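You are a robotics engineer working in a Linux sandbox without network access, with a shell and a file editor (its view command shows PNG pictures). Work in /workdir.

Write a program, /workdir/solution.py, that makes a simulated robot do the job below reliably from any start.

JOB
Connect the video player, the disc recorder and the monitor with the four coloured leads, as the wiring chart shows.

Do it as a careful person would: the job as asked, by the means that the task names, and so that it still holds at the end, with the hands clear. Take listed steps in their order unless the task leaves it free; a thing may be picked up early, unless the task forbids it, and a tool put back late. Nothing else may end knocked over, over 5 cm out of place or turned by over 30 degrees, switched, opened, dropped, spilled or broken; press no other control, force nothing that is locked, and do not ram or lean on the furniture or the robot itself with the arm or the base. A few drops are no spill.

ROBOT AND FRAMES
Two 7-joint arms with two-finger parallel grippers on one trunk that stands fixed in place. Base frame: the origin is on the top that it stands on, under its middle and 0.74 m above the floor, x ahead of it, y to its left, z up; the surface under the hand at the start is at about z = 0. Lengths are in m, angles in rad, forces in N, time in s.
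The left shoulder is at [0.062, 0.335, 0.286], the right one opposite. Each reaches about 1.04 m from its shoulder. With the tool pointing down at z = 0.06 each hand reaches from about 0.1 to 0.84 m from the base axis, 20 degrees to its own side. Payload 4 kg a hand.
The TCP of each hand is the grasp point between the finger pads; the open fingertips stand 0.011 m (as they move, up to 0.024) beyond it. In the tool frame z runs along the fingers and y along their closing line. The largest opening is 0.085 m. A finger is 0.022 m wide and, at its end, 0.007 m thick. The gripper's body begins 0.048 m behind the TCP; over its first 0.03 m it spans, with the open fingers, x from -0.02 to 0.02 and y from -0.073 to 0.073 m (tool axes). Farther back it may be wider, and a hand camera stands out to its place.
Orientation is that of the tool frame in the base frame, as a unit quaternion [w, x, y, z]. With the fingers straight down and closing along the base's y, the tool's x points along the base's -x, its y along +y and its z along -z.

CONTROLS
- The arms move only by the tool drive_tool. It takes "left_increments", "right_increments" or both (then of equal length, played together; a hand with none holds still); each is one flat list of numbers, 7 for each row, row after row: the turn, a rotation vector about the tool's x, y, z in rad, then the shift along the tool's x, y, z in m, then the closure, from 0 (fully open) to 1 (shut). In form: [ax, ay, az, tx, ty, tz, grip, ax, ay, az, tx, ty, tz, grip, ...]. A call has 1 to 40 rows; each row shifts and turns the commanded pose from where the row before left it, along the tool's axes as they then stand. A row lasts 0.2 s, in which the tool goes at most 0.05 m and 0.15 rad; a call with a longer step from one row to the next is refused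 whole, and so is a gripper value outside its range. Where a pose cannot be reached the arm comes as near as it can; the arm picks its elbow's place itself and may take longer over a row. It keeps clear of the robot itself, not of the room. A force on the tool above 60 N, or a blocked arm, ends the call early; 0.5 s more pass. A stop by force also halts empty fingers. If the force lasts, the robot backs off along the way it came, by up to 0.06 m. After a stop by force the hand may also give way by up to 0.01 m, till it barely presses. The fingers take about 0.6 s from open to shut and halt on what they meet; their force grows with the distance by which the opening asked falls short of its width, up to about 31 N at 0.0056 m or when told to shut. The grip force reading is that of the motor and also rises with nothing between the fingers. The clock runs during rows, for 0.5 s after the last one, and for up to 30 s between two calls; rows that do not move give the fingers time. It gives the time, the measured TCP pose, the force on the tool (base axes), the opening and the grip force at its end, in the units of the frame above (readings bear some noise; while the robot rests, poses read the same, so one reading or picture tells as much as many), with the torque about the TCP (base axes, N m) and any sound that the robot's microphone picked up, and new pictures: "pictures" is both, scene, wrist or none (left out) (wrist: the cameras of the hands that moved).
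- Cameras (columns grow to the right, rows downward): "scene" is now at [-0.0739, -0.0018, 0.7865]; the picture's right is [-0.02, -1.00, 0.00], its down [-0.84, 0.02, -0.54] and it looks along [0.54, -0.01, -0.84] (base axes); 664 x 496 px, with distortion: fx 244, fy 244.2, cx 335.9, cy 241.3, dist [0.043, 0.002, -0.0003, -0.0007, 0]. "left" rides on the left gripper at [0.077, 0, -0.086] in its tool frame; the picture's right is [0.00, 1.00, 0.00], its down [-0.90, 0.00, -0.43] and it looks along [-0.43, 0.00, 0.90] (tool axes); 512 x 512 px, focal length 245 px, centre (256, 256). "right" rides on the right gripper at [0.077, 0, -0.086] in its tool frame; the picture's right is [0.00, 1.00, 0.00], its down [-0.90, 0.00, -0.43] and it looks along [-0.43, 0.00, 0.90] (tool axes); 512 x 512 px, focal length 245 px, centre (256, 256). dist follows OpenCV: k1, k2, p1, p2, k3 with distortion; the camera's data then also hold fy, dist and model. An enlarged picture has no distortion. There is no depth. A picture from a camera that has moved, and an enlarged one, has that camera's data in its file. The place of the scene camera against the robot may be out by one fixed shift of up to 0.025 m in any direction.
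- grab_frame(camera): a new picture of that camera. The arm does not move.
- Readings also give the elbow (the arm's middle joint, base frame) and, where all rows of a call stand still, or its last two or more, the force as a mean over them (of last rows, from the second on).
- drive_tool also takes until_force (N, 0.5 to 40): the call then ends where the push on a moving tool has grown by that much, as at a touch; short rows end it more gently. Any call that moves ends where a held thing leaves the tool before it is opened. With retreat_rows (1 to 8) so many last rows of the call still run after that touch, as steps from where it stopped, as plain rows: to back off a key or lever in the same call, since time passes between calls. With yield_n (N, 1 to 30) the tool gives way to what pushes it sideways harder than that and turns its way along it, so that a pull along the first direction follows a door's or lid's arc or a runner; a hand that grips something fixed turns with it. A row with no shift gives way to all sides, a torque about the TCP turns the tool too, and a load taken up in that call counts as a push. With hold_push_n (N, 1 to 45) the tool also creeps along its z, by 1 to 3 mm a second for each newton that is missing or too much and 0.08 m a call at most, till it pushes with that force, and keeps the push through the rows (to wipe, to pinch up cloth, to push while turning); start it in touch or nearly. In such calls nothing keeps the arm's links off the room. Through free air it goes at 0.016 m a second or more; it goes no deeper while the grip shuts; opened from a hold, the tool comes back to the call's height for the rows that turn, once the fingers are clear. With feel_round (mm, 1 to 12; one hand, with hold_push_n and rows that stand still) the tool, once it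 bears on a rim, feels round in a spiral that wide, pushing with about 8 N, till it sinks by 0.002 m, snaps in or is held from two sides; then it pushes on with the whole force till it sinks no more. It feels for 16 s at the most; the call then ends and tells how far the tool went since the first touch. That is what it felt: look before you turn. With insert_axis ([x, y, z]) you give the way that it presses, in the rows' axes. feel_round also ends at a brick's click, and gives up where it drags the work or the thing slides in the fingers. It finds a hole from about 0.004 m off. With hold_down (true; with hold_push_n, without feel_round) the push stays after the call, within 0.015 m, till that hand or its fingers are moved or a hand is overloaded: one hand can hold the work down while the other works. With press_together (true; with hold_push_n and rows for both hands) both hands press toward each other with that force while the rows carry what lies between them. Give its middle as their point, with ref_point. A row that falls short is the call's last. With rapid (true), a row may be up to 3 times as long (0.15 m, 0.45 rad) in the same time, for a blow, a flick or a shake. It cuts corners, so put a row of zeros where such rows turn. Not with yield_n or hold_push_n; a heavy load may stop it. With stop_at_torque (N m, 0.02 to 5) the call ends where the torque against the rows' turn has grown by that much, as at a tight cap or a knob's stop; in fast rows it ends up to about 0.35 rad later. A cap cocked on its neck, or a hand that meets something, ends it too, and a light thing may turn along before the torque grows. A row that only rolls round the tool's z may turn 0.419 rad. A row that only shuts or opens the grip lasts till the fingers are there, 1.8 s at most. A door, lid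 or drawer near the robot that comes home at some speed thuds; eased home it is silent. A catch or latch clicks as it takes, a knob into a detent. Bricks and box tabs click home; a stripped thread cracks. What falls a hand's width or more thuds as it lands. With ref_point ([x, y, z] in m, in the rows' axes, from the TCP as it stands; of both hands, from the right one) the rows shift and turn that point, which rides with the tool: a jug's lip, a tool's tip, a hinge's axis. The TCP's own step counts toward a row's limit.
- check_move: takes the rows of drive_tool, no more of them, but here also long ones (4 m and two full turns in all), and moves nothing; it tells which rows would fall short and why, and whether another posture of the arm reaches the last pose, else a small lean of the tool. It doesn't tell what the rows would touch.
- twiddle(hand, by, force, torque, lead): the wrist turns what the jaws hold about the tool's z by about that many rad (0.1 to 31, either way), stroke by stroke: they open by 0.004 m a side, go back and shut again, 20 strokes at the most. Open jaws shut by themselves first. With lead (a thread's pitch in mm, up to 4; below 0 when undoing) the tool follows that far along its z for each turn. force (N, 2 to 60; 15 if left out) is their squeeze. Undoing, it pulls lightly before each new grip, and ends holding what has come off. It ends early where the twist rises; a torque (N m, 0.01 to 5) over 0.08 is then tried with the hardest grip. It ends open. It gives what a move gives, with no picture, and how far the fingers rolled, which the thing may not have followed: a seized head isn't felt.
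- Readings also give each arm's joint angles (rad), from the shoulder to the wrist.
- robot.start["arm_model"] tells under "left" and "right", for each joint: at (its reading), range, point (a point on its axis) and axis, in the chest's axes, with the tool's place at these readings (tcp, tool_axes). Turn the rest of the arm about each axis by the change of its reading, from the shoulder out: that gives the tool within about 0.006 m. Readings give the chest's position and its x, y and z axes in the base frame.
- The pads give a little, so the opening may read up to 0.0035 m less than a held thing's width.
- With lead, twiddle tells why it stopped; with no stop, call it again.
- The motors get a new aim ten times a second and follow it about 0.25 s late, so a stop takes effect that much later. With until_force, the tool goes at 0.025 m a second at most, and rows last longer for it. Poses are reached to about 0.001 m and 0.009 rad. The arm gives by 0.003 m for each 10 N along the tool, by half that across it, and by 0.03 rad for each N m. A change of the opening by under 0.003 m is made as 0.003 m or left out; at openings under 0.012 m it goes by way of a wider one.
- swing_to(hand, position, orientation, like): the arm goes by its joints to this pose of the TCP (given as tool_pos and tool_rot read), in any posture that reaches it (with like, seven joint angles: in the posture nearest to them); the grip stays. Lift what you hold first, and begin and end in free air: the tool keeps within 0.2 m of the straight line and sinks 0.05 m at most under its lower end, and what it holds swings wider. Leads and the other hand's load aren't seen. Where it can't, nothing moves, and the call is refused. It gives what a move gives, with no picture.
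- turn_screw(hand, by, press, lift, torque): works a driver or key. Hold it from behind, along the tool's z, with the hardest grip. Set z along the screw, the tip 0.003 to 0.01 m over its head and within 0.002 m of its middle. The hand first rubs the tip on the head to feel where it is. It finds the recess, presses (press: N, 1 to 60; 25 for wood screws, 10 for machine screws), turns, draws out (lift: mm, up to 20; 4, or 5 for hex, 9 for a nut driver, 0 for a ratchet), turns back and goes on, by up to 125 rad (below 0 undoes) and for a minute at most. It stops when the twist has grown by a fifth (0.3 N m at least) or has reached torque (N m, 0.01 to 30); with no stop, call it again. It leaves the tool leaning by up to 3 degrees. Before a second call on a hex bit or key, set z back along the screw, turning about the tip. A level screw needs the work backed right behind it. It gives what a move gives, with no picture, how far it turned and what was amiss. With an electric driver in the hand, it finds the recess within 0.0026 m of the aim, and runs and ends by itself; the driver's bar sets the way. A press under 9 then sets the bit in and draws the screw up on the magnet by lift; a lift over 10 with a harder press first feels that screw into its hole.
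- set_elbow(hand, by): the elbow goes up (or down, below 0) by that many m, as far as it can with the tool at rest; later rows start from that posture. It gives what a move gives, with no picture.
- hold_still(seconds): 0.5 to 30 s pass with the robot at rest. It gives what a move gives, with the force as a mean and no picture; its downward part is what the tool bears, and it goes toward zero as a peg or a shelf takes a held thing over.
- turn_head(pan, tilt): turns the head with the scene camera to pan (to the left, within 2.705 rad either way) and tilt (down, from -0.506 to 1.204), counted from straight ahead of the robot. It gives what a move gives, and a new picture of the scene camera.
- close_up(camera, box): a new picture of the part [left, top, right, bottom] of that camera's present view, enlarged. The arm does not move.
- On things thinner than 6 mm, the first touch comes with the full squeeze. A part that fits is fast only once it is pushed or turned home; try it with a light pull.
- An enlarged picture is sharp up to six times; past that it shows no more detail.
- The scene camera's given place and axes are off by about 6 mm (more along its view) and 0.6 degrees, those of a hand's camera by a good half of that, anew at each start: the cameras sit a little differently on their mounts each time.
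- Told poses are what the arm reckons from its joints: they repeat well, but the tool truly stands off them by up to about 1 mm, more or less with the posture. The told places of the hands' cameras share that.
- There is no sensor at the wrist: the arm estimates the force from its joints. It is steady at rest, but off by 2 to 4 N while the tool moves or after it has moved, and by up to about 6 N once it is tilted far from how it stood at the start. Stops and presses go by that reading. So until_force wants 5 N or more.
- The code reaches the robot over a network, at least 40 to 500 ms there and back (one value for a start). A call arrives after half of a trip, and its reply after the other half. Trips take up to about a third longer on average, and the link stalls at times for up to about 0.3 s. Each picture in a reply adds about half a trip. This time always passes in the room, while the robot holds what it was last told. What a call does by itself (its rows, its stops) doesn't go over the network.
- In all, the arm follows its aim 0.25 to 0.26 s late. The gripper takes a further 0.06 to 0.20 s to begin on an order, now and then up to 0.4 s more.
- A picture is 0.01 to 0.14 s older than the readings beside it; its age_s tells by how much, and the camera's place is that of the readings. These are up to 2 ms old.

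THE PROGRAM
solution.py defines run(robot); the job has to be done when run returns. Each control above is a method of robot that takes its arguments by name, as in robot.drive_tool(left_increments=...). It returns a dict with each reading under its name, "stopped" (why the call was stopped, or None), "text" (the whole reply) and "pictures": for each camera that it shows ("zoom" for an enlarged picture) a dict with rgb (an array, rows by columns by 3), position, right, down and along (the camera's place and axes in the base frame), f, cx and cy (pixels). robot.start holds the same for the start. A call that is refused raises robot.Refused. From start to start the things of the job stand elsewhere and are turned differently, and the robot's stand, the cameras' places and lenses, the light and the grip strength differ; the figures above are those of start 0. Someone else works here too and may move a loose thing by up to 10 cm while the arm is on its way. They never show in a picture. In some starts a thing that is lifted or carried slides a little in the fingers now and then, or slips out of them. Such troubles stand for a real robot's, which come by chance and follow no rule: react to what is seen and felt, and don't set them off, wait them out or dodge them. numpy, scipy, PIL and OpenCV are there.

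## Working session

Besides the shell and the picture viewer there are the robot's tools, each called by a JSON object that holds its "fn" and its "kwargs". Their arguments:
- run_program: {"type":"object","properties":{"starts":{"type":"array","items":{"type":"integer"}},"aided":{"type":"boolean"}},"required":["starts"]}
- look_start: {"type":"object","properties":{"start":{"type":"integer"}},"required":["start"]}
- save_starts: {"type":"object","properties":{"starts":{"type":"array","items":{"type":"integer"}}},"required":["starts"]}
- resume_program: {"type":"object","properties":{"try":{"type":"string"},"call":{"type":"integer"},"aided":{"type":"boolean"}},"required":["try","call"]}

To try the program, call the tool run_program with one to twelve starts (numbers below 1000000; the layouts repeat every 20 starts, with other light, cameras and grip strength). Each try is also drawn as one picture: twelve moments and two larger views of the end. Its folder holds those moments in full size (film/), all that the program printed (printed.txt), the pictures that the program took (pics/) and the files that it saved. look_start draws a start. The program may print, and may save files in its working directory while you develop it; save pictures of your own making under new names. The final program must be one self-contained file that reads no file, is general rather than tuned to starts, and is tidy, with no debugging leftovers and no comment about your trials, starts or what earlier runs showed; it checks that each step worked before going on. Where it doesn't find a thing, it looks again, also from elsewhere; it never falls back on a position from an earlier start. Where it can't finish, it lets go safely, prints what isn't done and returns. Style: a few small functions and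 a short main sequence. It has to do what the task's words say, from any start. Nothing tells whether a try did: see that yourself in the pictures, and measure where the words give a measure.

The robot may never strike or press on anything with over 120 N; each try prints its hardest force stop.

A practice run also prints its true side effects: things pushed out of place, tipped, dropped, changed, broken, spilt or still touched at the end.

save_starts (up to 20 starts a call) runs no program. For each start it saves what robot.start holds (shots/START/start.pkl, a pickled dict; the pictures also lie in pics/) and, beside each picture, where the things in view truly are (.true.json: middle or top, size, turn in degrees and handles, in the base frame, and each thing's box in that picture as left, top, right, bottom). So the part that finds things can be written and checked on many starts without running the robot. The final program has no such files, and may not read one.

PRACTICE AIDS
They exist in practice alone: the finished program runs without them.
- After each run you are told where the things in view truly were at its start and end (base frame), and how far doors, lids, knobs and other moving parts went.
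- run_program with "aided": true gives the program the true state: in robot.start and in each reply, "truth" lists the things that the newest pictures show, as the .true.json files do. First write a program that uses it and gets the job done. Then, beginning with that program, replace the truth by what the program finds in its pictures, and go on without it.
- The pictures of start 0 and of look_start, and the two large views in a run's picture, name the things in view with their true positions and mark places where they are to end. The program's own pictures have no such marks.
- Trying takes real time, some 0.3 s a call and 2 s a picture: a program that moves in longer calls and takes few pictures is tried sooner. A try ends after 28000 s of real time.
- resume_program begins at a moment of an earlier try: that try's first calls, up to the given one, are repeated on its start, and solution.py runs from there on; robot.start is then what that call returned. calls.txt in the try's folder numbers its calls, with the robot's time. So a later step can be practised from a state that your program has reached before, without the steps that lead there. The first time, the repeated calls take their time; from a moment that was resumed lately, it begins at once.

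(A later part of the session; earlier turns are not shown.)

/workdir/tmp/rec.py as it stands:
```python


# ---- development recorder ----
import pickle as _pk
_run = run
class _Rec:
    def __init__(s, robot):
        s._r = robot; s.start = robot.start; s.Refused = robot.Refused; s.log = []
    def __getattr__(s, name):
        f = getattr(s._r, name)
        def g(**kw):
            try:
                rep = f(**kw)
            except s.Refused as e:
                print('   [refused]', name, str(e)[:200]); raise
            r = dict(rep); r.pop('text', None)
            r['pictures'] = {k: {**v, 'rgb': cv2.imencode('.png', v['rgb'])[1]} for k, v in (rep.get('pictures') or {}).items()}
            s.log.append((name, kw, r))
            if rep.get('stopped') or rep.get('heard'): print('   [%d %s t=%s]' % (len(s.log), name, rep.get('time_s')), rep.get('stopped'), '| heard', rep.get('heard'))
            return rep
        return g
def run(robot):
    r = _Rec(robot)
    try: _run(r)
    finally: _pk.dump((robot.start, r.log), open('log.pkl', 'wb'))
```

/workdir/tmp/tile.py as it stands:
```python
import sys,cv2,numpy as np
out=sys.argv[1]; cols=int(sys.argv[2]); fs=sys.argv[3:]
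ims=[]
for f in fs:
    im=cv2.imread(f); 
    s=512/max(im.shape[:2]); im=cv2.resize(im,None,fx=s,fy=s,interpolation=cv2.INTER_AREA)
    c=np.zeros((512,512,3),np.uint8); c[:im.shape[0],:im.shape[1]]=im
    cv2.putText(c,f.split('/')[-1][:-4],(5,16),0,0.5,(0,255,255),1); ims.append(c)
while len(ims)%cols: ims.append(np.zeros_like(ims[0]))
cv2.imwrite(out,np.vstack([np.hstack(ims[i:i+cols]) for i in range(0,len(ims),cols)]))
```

```bash
cd /workdir
ls runs/009_start0/pics | grep png | tr '\n' ' '; F=""; for s in 0 6 9 13; do F="$F $(ls runs/009_start$s/pics/*.png | grep -v 000_ | sed -n '1p;2p;4p')"; done; python3 tmp/tile.py tmp/a.png 3 $F
```

```text
000_left.png 000_right.png 000_scene.png 004_left.png 005_right.png 008_left.png 010_left.png 013_left.png 017_right.png 020_right.png 023_right.png 
```

View /workdir/tmp/a.png

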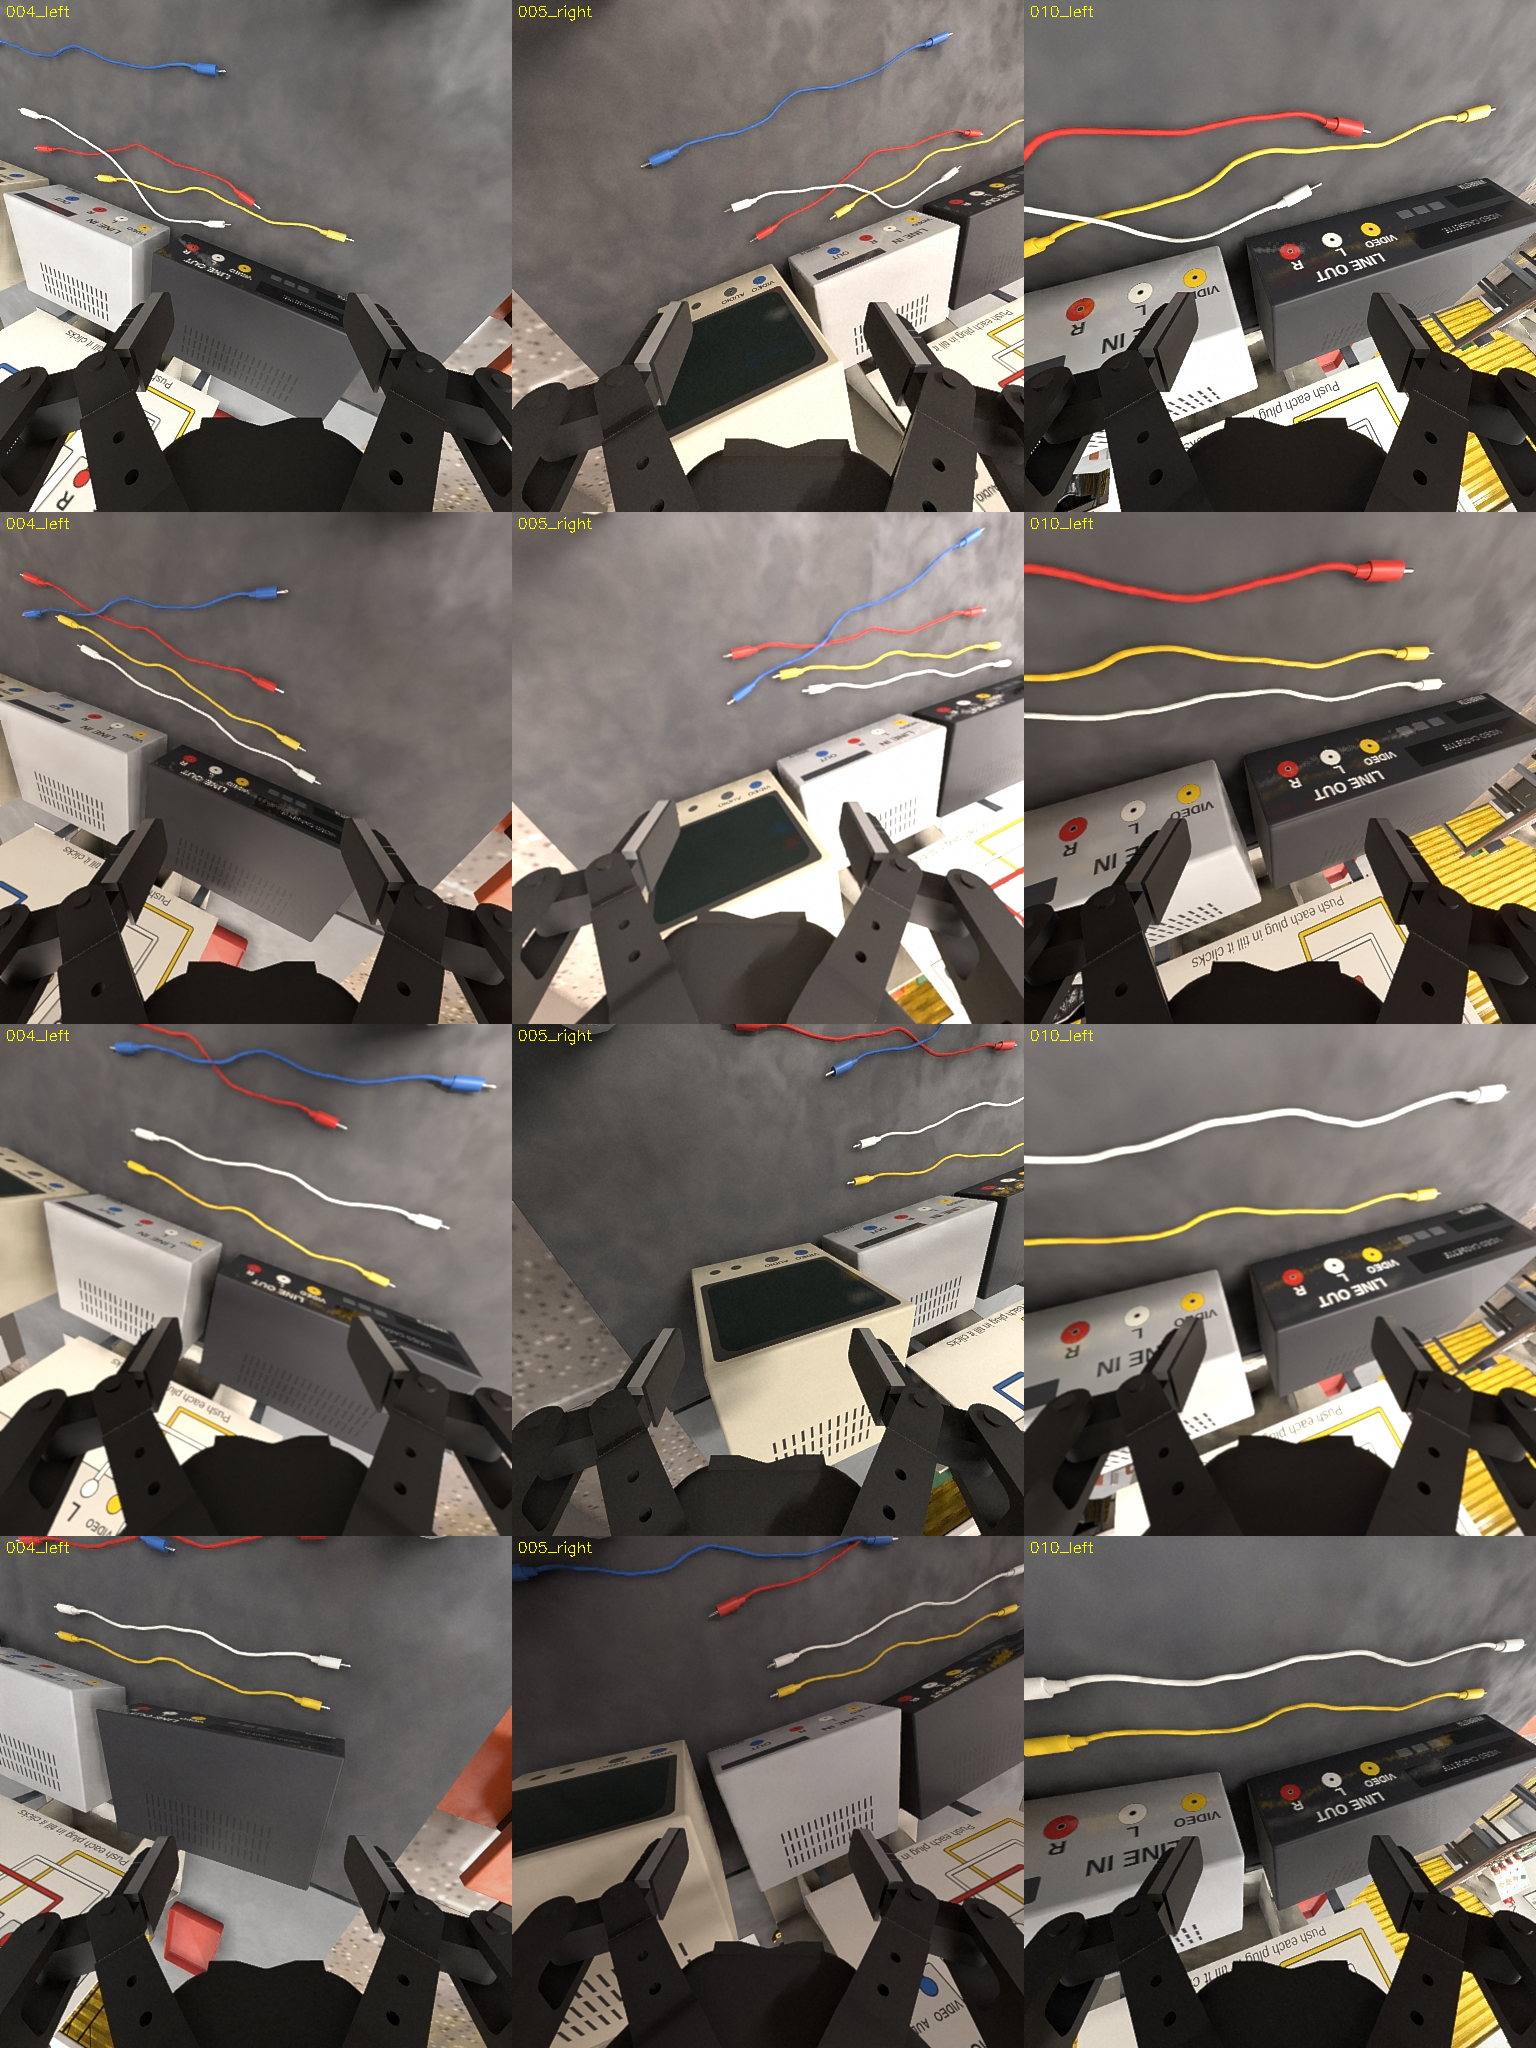

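```bash
cd /workdir; mkdir -p src; cat > src/a_head.py <<'E'
"""Connect the video player, the disc recorder and the monitor with the four coloured leads.

The hand cameras find the sockets and the plugs. For each plug, one hand picks it up and pushes it
home until it clicks, while the other hand holds the device down.
"""
from collections import namedtuple
from itertools import product

import cv2
import numpy as np
from scipy.ndimage import map_coordinates
from scipy.optimize import least_squares, minimize
from scipy.spatial.transform import Rotation

# The wiring chart: each lead joins the two sockets of its own colour.
CHART = {"yellow": ("player", "recorder"), "white": ("player", "recorder"),
         "red": ("player", "recorder"), "blue": ("recorder", "monitor")}
# Each device's depth, width and height, and how far its sockets lie left of the middle of its front.
DEVICES = {"player": ((0.22, 0.36, 0.099), {"yellow": -0.04, "white": -0.09, "red": -0.14}),
           "recorder": ((0.22, 0.27, 0.109), {"yellow": 0.105, "white": 0.055, "red": 0.005, "blue": -0.06}),
           "monitor": ((0.22, 0.21, 0.234), {"blue": 0.07, "grey": 0.02})}
SOCKET_Z, SOCKET_RADIUS = 0.042, 0.011
# A plug, measured along its axis from the middle of its body: end of the boot, body, tip of the pin.
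BOOT_END, HALF_BODY, PIN_TIP, PLUG_RADIUS = -0.025, 0.015, 0.027, 0.006
SIDES = {"left": 1, "right": -1}
UP = np.array([0.0, 0.0, 1.0])

Pose = namedtuple("Pose", "p R")
Plug = namedtuple("Plug", "colour p heading")


class Setback(Exception):
    """A step did not work; the hands are cleared and the table is looked over again."""


# ---------------------------------------------------------------- geometry

def level(heading):
    """The level unit vector of a heading."""
    return np.stack([np.cos(heading), np.sin(heading), np.zeros_like(heading)], -1)


def turn(vector):
    return Rotation.from_rotvec(vector).as_matrix()


def wrap(angle):
    return (angle + np.pi) % (2 * np.pi) - np.pi


def unit(vector):
    return vector / np.linalg.norm(vector)


def ramp(value, low, high):
    return np.clip((value - low) / (high - low), 0, 1)


def grid(first, second):
    return np.stack(np.meshgrid(first, second, indexing="ij"), -1)


class Device:
    """A device on the table; `place` is the middle of its front (x, y) and the heading into its sockets."""

    def __init__(self, name, place):
        self.name, self.place = name, np.array(place, float)
        self.size, self.sockets = np.array(DEVICES[name][0]), DEVICES[name][1]
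        self.filled = set()

    @property
    def axes(self):
        return turn(self.place[2] * UP)

    def point(self, local):
        return np.asarray(local) @ self.axes.T + [*self.place[:2], 0]

    def socket(self, colour):
        return self.point([0, self.sockets[colour], SOCKET_Z])

    def boxes(self):
        """Middles and half sizes, in the device's axes, of its case and of the plugs that stand in it."""
        case = (self.size / 2 * [1, 0, 1], self.size / 2)
        plugs = [(np.array([-0.025, self.sockets[c], SOCKET_Z]), np.array([0.025, 0.007, 0.007])) for c in self.filled]
        return [case] + plugs

    def distance(self, points):
        local = (points - [*self.place[:2], 0]) @ self.axes
        outside = [np.abs(local - middle) - half for middle, half in self.boxes()]
        return np.min([np.linalg.norm(np.maximum(d, 0), axis=-1) + np.minimum(d.max(-1), 0) for d in outside], 0)


E
cat > src/b_vision.py <<'E'
# ---------------------------------------------------------------- pictures

class View:
    """A hand camera's picture; `mount` is the camera's shift and turn from its told place."""

    def __init__(self, picture, hand, mount):
        self.hand, self.mount = hand, mount
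        self.told = Pose(np.array(picture["position"]), np.array([picture[k] for k in ("right", "down", "along")]).T)
        self.f, self.centre = picture["f"], np.array([picture["cx"], picture["cy"]]) - 0.5
        rgb = picture["rgb"].astype(np.float32)
        coarse = cv2.resize(rgb, (64, 64), interpolation=cv2.INTER_AREA).reshape(-1, 3) + 10
        self.rgb = rgb / np.median(coarse / coarse.mean(1, keepdims=True), 0)

    @property
    def camera(self):
        return Pose(self.told.p + self.told.R @ self.mount[:3], self.told.R @ turn(self.mount[3:]))

    def project(self, points):
        place, axes = self.camera
        local = (points - place) @ axes
        return local[..., :2] / np.maximum(local[..., 2:], 1e-3) * self.f + self.centre

    def on_level(self, pixel, z):
        """Where the ray through a pixel meets a level plane."""
        place, axes = self.camera
        ray = axes @ [*(pixel - self.centre), self.f]
        return place + ray * (z - place[2]) / min(ray[2], -1e-6)

    def resample(self, image, points):
        pixels = self.project(points).astype(np.float32)
        return cv2.remap(image, pixels[..., 0], pixels[..., 1], cv2.INTER_LINEAR)

    def shows(self, points):
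        pixels = self.project(points)
        return np.all((pixels > 2) & (pixels < np.array(self.rgb.shape[1::-1]) - 3), -1)


def tint(rgb, colour):
    """How strongly each pixel has a lead's colour; for white, its brightness."""
    r, g, b = np.moveaxis(rgb, -1, 0)
    if colour in ("white", "grey"):
        return rgb.min(-1) / 255
    excess = {"yellow": np.minimum(r, g) - b, "red": r - g - np.abs(g - b), "blue": b - r}[colour]
    return excess / (rgb.max(-1) + 20)


def coloured_discs(view, colour):
    """Places, at socket height, of the separate patches of a colour that are about as big as a socket."""
    count, labels = cv2.connectedComponents((tint(view.rgb, colour) > 0.2).astype(np.uint8))
    places = []
    for label in range(1, count):
        pixels = np.argwhere(labels == label)[:, ::-1]
        place = view.on_level(pixels.mean(0), SOCKET_Z)
        length = np.ptp(pixels, axis=0).max() / view.f * ((place - view.camera.p) @ view.camera.R[:, 2])
        if len(pixels) >= 8 and 0.011 < length < 0.034 and 0.2 < place[0] < 0.65:
            places.append(place)
    return places


def spot_socket(view, device, colour, reach, rim=True):
    """The pixel of a socket's hole within `reach` of where it is expected, and how clearly it shows.

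    Without `rim` only the middle of the coloured disc is used, as seen between the closed fingers.
    """
    step, margin = 0.00025, 0.014
    steps = np.arange(-int((reach + margin) / step), int((reach + margin) / step) + 1) * step
    face = device.socket(colour) + grid(steps, steps) @ device.axes.T[1:]
    patch = view.resample(view.rgb, face)
    edge = int(margin / step)
    radius = np.linalg.norm(grid(*[np.arange(-edge, edge + 1) * step] * 2), axis=-1)

    def ring(image, inner, outer):
        kernel = ((radius >= inner) & (radius <= outer)).astype(np.float32)
        return cv2.filter2D(image, -1, kernel / kernel.sum())[edge:-edge, edge:-edge]

    band = (0.0034, SOCKET_RADIUS - 0.001 if rim else 0.005)
    disc = ring(patch, *band)
    spread = np.sqrt(np.maximum(ring(patch ** 2, *band) - disc ** 2, 0).sum(-1))
    score = (disc - ring(patch, 0, 0.0018)).max(-1) - 2 * spread
    if rim:
        score += np.linalg.norm(disc - ring(patch, SOCKET_RADIUS + 0.0005, SOCKET_RADIUS + 0.0025), axis=-1)
    if colour not in ("white", "grey"):
        score -= 200 * (tint(disc, colour) < 0.15)
    best = np.unravel_index(np.argmax(cv2.GaussianBlur(score, (0, 0), 1)), score.shape)
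    inside = all(0 < index < len(score) - 1 for index in best)
    place = face[best[0] + edge, best[1] + edge]
    return view.project(place), score[best] / (disc[best].max() + 20) * inside * view.shows(place)


def guess_devices(view):
    """Rough places of the devices whose socket colours show in a picture."""
    discs = {colour: coloured_discs(view, colour) for colour in ("yellow", "red", "blue")}
    guesses = []
    for yellow, red in product(discs["yellow"], discs["red"]):
        if abs(np.linalg.norm(yellow - red) - 0.10) < 0.012 and yellow[1] - red[1] > 0.06:
            heading = np.arctan2(red[0] - yellow[0], yellow[1] - red[1])
            guesses += [(name, "red", red, heading) for name in ("player", "recorder")]
    guesses += [("monitor", "blue", blue, h) for blue in discs["blue"] for h in np.arange(-0.8, 0.5, 0.03)]
    best = {}
    for name, colour, socket, heading in guesses:
        device = Device(name, [*(socket - DEVICES[name][1][colour] * level(heading + np.pi / 2))[:2], heading])
        score = likeness(view, device)
        if score > best.get(name, (0.0,))[0]:
            best[name] = (score, device)
    return best


def likeness(view, device):
    """How well a picture agrees with a device at this place; below zero where it does not."""
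    def seen(across, heights):
        points = device.point(np.insert(grid(across, heights), 0, 0, -1))
        return view.resample(view.rgb, points)[view.shows(points)]

    offsets = list(device.sockets.values())
    panel = seen(np.linspace(min(offsets) - 0.02, max(offsets) + 0.02, 20), [0.016, 0.024])
    around = {c: seen(y + np.array([-0.006, 0.006]), [SOCKET_Z]) for c, y in device.sockets.items()}
    if len(panel) < 30 or not all(len(pixels) for pixels in around.values()):
        return -1.0
    bright, table = np.median(panel.mean(-1)), np.median(view.rgb[:200])
    if device.name == "monitor":
        grey, screen = around["grey"].mean(), seen(np.linspace(-0.075, 0.075, 16), [0.10, 0.14, 0.18])
        if len(screen) < 10 or np.median(tint(panel, "yellow")) < 0.04 or np.median(screen) > 0.6 * bright:
            return -1.0
        between = seen(device.sockets["grey"] + np.array([-0.016, 0.016]), [SOCKET_Z]).mean()
        return (between - grey - panel.mean(-1).std()) / bright
    if device.name == "recorder":
        return min(bright / table - 0.8, tint(around["blue"], "blue").mean() - 0.1)
    return min(0.9 - bright / table, tint(around["white"], "white").mean() - bright / 255 - 0.1)


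def fit_devices(devices, sightings, mounts=()):
    """Move the devices, and the camera mounts if given, to agree with (view, device, colour, pixel) sightings."""
    parts = [device.place for device in devices] + list(mounts)
    start = np.concatenate(parts)
    leeway = np.concatenate([[0.05, 0.05, 0.05]] * len(devices) + [[0.005] * 3 + [0.008] * 3] * len(mounts))

    def misfit(x):
        for part, values in zip(parts, np.split(start + x * leeway, np.cumsum([len(p) for p in parts]))):
            part[:] = values
        errors = [(view.project(device.socket(colour)) - pixel) / (0.0016 * view.f)
                  for view, device, colour, pixel in sightings]
        return np.concatenate(errors + [x])

    errors = misfit(least_squares(misfit, np.zeros(len(start)), loss="soft_l1").x)
    return np.median(np.abs(errors[:2 * len(sightings)]))


E
cat > tmp/t1.py <<'E'
import pickle,sys,time,json
exec(open('src/a_head.py').read()+open('src/b_vision.py').read())
np.set_printoptions(linewidth=200,suppress=True,precision=1)
def load(d):
    st,log=pickle.load(open(d+'/log.pkl','rb'))
    for n,k,r in log:
        for p in r['pictures'].values(): p['rgb']=cv2.imdecode(p['rgb'],1)
    return st,log
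def true_devs(T):
    out={}
    for x in T:
        n=x['name'].split()[-1]
        if n in DEVICES:
            a=np.radians(x['yaw']+90); out[n]=np.array([*(np.array(x['centre'])-0.11*level(a))[:2],a])
    return out
if __name__=='__main__':
  for s in (0,6,8,9,13,14):
    st,log=load(f'runs/009_start{s}'); T=st['truth']; T=T['things'] if isinstance(T,dict) else T
    td=true_devs(T); mounts={h:np.zeros(6) for h in SIDES}
    views=[View(p,h,mounts[h]) for n,k,r in log for h,p in r['pictures'].items()]
    t=time.time(); best={}
    for v in views[:2]:
        for n,(sc,d) in guess_devices(v).items():
            print(s,v.hand,n,'%.2f'%sc,(d.place-td[n])*[1e3,1e3,57.3],end=' | ')
            if sc>best.get(n,(0,))[0]: best[n]=(sc,d)
    print('%.2fs'%(time.time()-t))
    devs=[Device(n,best[n][1].place if n in best else td[n]) for n in DEVICES]
    for reach in (0.012,0.004):
        S=[];sc=[]
        for v in views[2:]:
            for d in devs:
                for c in d.sockets:
                    if v.shows(d.socket(c)) and v.project(d.socket(c))[1]<280 and np.linalg.norm(d.socket(c)-v.camera.p)<0.4:
                        px,q=spot_socket(v,d,c,reach); sc.append((d.name[0]+c[0],round(float(q),2)))
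                        if q>0.15: S.append((v,d,c,px))
        e=fit_devices(devs,S,mounts.values())
    res=np.array([v.project(d.socket(c))-px for v,d,c,px in S])
    print('   ',len(S),len(sc),'med %.2f'%e,'max',np.abs(res).max().round(2),{h:m*([1e3]*3+[57.3]*3) for h,m in mounts.items()},[(d.place-td[d.name])*[1e3,1e3,57.3] for d in devs],'%.1fs'%(time.time()-t))
    print('   ',[x for x in sc if x[1]<0.4])
E
python3 tmp/t1.py
```

```text
0 left recorder 0.39 [-3.6  1.3 -0.2] | 0 left player 0.54 [-2.8  1.2 -0.2] | 0 right player 0.52 [ 8.3 12.1 -0.5] | 0 right recorder 0.46 [ 6.6  8.3 -0.4] | 0 right monitor 0.59 [-1.1  6.8 -5.6] | 0.58s
    25 25 med 0.18 max 1.21 {'left': array([-1.1,  2.3,  0.1,  0.1, -0. , -0. ]), 'right': array([-3.3, -3.3, -0.1, -0.5, -0.4,  0. ])} [array([-0.1,  1.1, -0.2]), array([-0.9,  1.2, -0.1]), array([-2.4,  1.8, -1. ])] 2.0s
    []
6 left recorder 0.34 [ 6.7 -4.5  0.3] | 6 left player 0.45 [ 6.2 -0.8 -0.1] | 6 right player 0.48 [ -3.1 -14.6  -0.5] | 6 right recorder 0.39 [-5.3 -9.6 -0. ] | 6 right monitor 0.58 [-9.5 -3.5 -1.9] | 0.47s
    24 24 med 0.11 max 0.23 {'left': array([ 0.4, -2.9,  2.7,  0.3,  0.1,  0.1]), 'right': array([ 3.7,  2.4, -8.2, -0.1,  0.3, -0.4])} [array([-0.7,  0.3, -0.1]), array([-0.6, -0.4,  0.4]), array([-1. ,  0.2, -0.1])] 2.0s
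    []
8 left recorder 0.34 [ 4.8 -4.4  0.4] | 8 left player 0.54 [ 3.6 -2.3  0.2] | 8 right player 0.42 [ 2.2 -5.6  0.2] | 8 right recorder 0.40 [ 1.5 -4.3 -0.1] | 8 right monitor 0.55 [ 1.5 -3.1  0.5] | 0.49s
    25 25 med 0.36 max 0.53 {'left': array([-1.4, -2.4, -0.3, -0.1,  0.3,  0.3]), 'right': array([ 0.8, -1.5, -1. ,  0.1,  0. ,  0.1])} [array([ 1.5, -1.5, -0.2]), array([ 0.1, -0.8,  0. ]), array([-1. , -0.5,  0.2])] 1.9s
    []
9 left recorder 0.30 [-1.3  7.5  0.8] | 9 left player 0.45 [-3.3  4.5  0.2] | 9 right recorder 0.37 [  4.6 -13.3   0.4] | 9 right monitor 0.59 [ 7.7 -8.   1.7] | 0.53s
    25 25 med 0.30 max 0.8 {'left': array([-5. ,  1.7, -3.6,  0.1,  0. ,  0.2]), 'right': array([-1.2, -1.7, -4.2,  0.7,  0.4,  0.2])} [array([ 0.1, -1.2, -0.1]), array([-0.5, -1.7,  0.4]), array([ 0.6, -0.1, -0.1])] 2.0s
    []
13 left recorder 0.17 [3.9 7.7 0.3] | 13 left player 0.39 [2.3 5.7 0.6] | 13 right player 0.34 [ 4.  -0.3 -0.2] | 13 right recorder 0.38 [ 1.4  1.5 -0.2] | 13 right monitor 0.54 [ 0.5  5.6 -0.3] | 0.30s
    28 28 med 0.13 max 0.27 {'left': array([-2.8, -1.4, -3. ,  0.3, -0. ,  0.3]), 'right': array([-0.8,  0.6, -7.2, -0.3, -0.1, -0.4])} [array([-0.2, -0.3,  0.2]), array([-0.6, -0.1,  0.3]), array([-0.7,  1.2, -0.2])] 1.9s
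    []
14 left recorder 0.36 [  5.2 -13.6  -0.2] | 14 left player 0.43 [ 5.3 -6.8 -0.2] | 14 right player 0.42 [ 1.2 -0.5 -0. ] | 14 right recorder 0.47 [ 1.  -2.  -0.1] | 14 right monitor 0.66 [ 4.6 -3.6  4.4] | 0.51s
    23 23 med 0.19 max 0.37 {'left': array([ 4.1, -2. ,  9.3,  0.1,  0. ,  0. ]), 'right': array([ 0.9,  0.4,  1.7,  0.1,  0.2, -0.1])} [array([ 0.6,  1.6, -0.1]), array([ 0.7,  0.5, -0. ]), array([-0.1, -0.7,  0.3])] 2.0s
    []
```

```bash
cd /workdir; ls; ls src tmp runs; cat src/a_head.py
```

```text
pics
runs
shots
solution.py
src
start0
tmp
runs:
002_start1
003_start0
004_start1
005_start1
006_start1
007_start1
008_start1
009_start0
009_start13
009_start14
009_start6
009_start8
009_start9

src:
a_head.py
b_vision.py

tmp:
a.png
base.py
g.py
geo.py
kin.py
m0.png
m1.png
m2.png
m3.png
mont.py
rec.py
t1.py
tile.py
"""Connect the video player, the disc recorder and the monitor with the four coloured leads.

The hand cameras find the sockets and the plugs. For each plug, one hand picks it up and pushes it
home until it clicks, while the other hand holds the device down.
"""
from collections import namedtuple
from itertools import product

import cv2
import numpy as np
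from scipy.ndimage import map_coordinates
from scipy.optimize import least_squares, minimize
from scipy.spatial.transform import Rotation

# The wiring chart: each lead joins the two sockets of its own colour.
CHART = {"yellow": ("player", "recorder"), "white": ("player", "recorder"),
         "red": ("player", "recorder"), "blue": ("recorder", "monitor")}
# Each device's depth, width and height, and how far its sockets lie left of the middle of its front.
DEVICES = {"player": ((0.22, 0.36, 0.099), {"yellow": -0.04, "white": -0.09, "red": -0.14}),
           "recorder": ((0.22, 0.27, 0.109), {"yellow": 0.105, "white": 0.055, "red": 0.005, "blue": -0.06}),
           "monitor": ((0.22, 0.21, 0.234), {"blue": 0.07, "grey": 0.02})}
SOCKET_Z, SOCKET_RADIUS = 0.042, 0.011
# A plug, measured along its axis from the middle of its body: end of the boot, body, tip of the pin.
BOOT_END, HALF_BODY, PIN_TIP, PLUG_RADIUS = -0.025, 0.015, 0.027, 0.006
SIDES = {"left": 1, "right": -1}
UP = np.array([0.0, 0.0, 1.0])

Pose = namedtuple("Pose", "p R")
Plug = namedtuple("Plug", "colour p heading")


class Setback(Exception):
    """A step did not work; the hands are cleared and the table is looked over again."""


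# ---------------------------------------------------------------- geometry

def level(heading):
    """The level unit vector of a heading."""
    return np.stack([np.cos(heading), np.sin(heading), np.zeros_like(heading)], -1)


def turn(vector):
    return Rotation.from_rotvec(vector).as_matrix()


def wrap(angle):
    return (angle + np.pi) % (2 * np.pi) - np.pi


def unit(vector):
    return vector / np.linalg.norm(vector)


def ramp(value, low, high):
    return np.clip((value - low) / (high - low), 0, 1)


def grid(first, second):
    return np.stack(np.meshgrid(first, second, indexing="ij"), -1)


class Device:
    """A device on the table; `place` is the middle of its front (x, y) and the heading into its sockets."""

    def __init__(self, name, place):
        self.name, self.place = name, np.array(place, float)
        self.size, self.sockets = np.array(DEVICES[name][0]), DEVICES[name][1]
        self.filled = set()

    @property
    def axes(self):
        return turn(self.place[2] * UP)

    def point(self, local):
        return np.asarray(local) @ self.axes.T + [*self.place[:2], 0]

    def socket(self, colour):
        return self.point([0, self.sockets[colour], SOCKET_Z])

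    def boxes(self):
        """Middles and half sizes, in the device's axes, of its case and of the plugs that stand in it."""
        case = (self.size / 2 * [1, 0, 1], self.size / 2)
        plugs = [(np.array([-0.025, self.sockets[c], SOCKET_Z]), np.array([0.025, 0.007, 0.007])) for c in self.filled]
        return [case] + plugs

    def distance(self, points):
        local = (points - [*self.place[:2], 0]) @ self.axes
        outside = [np.abs(local - middle) - half for middle, half in self.boxes()]
        return np.min([np.linalg.norm(np.maximum(d, 0), axis=-1) + np.minimum(d.max(-1), 0) for d in outside], 0)
```

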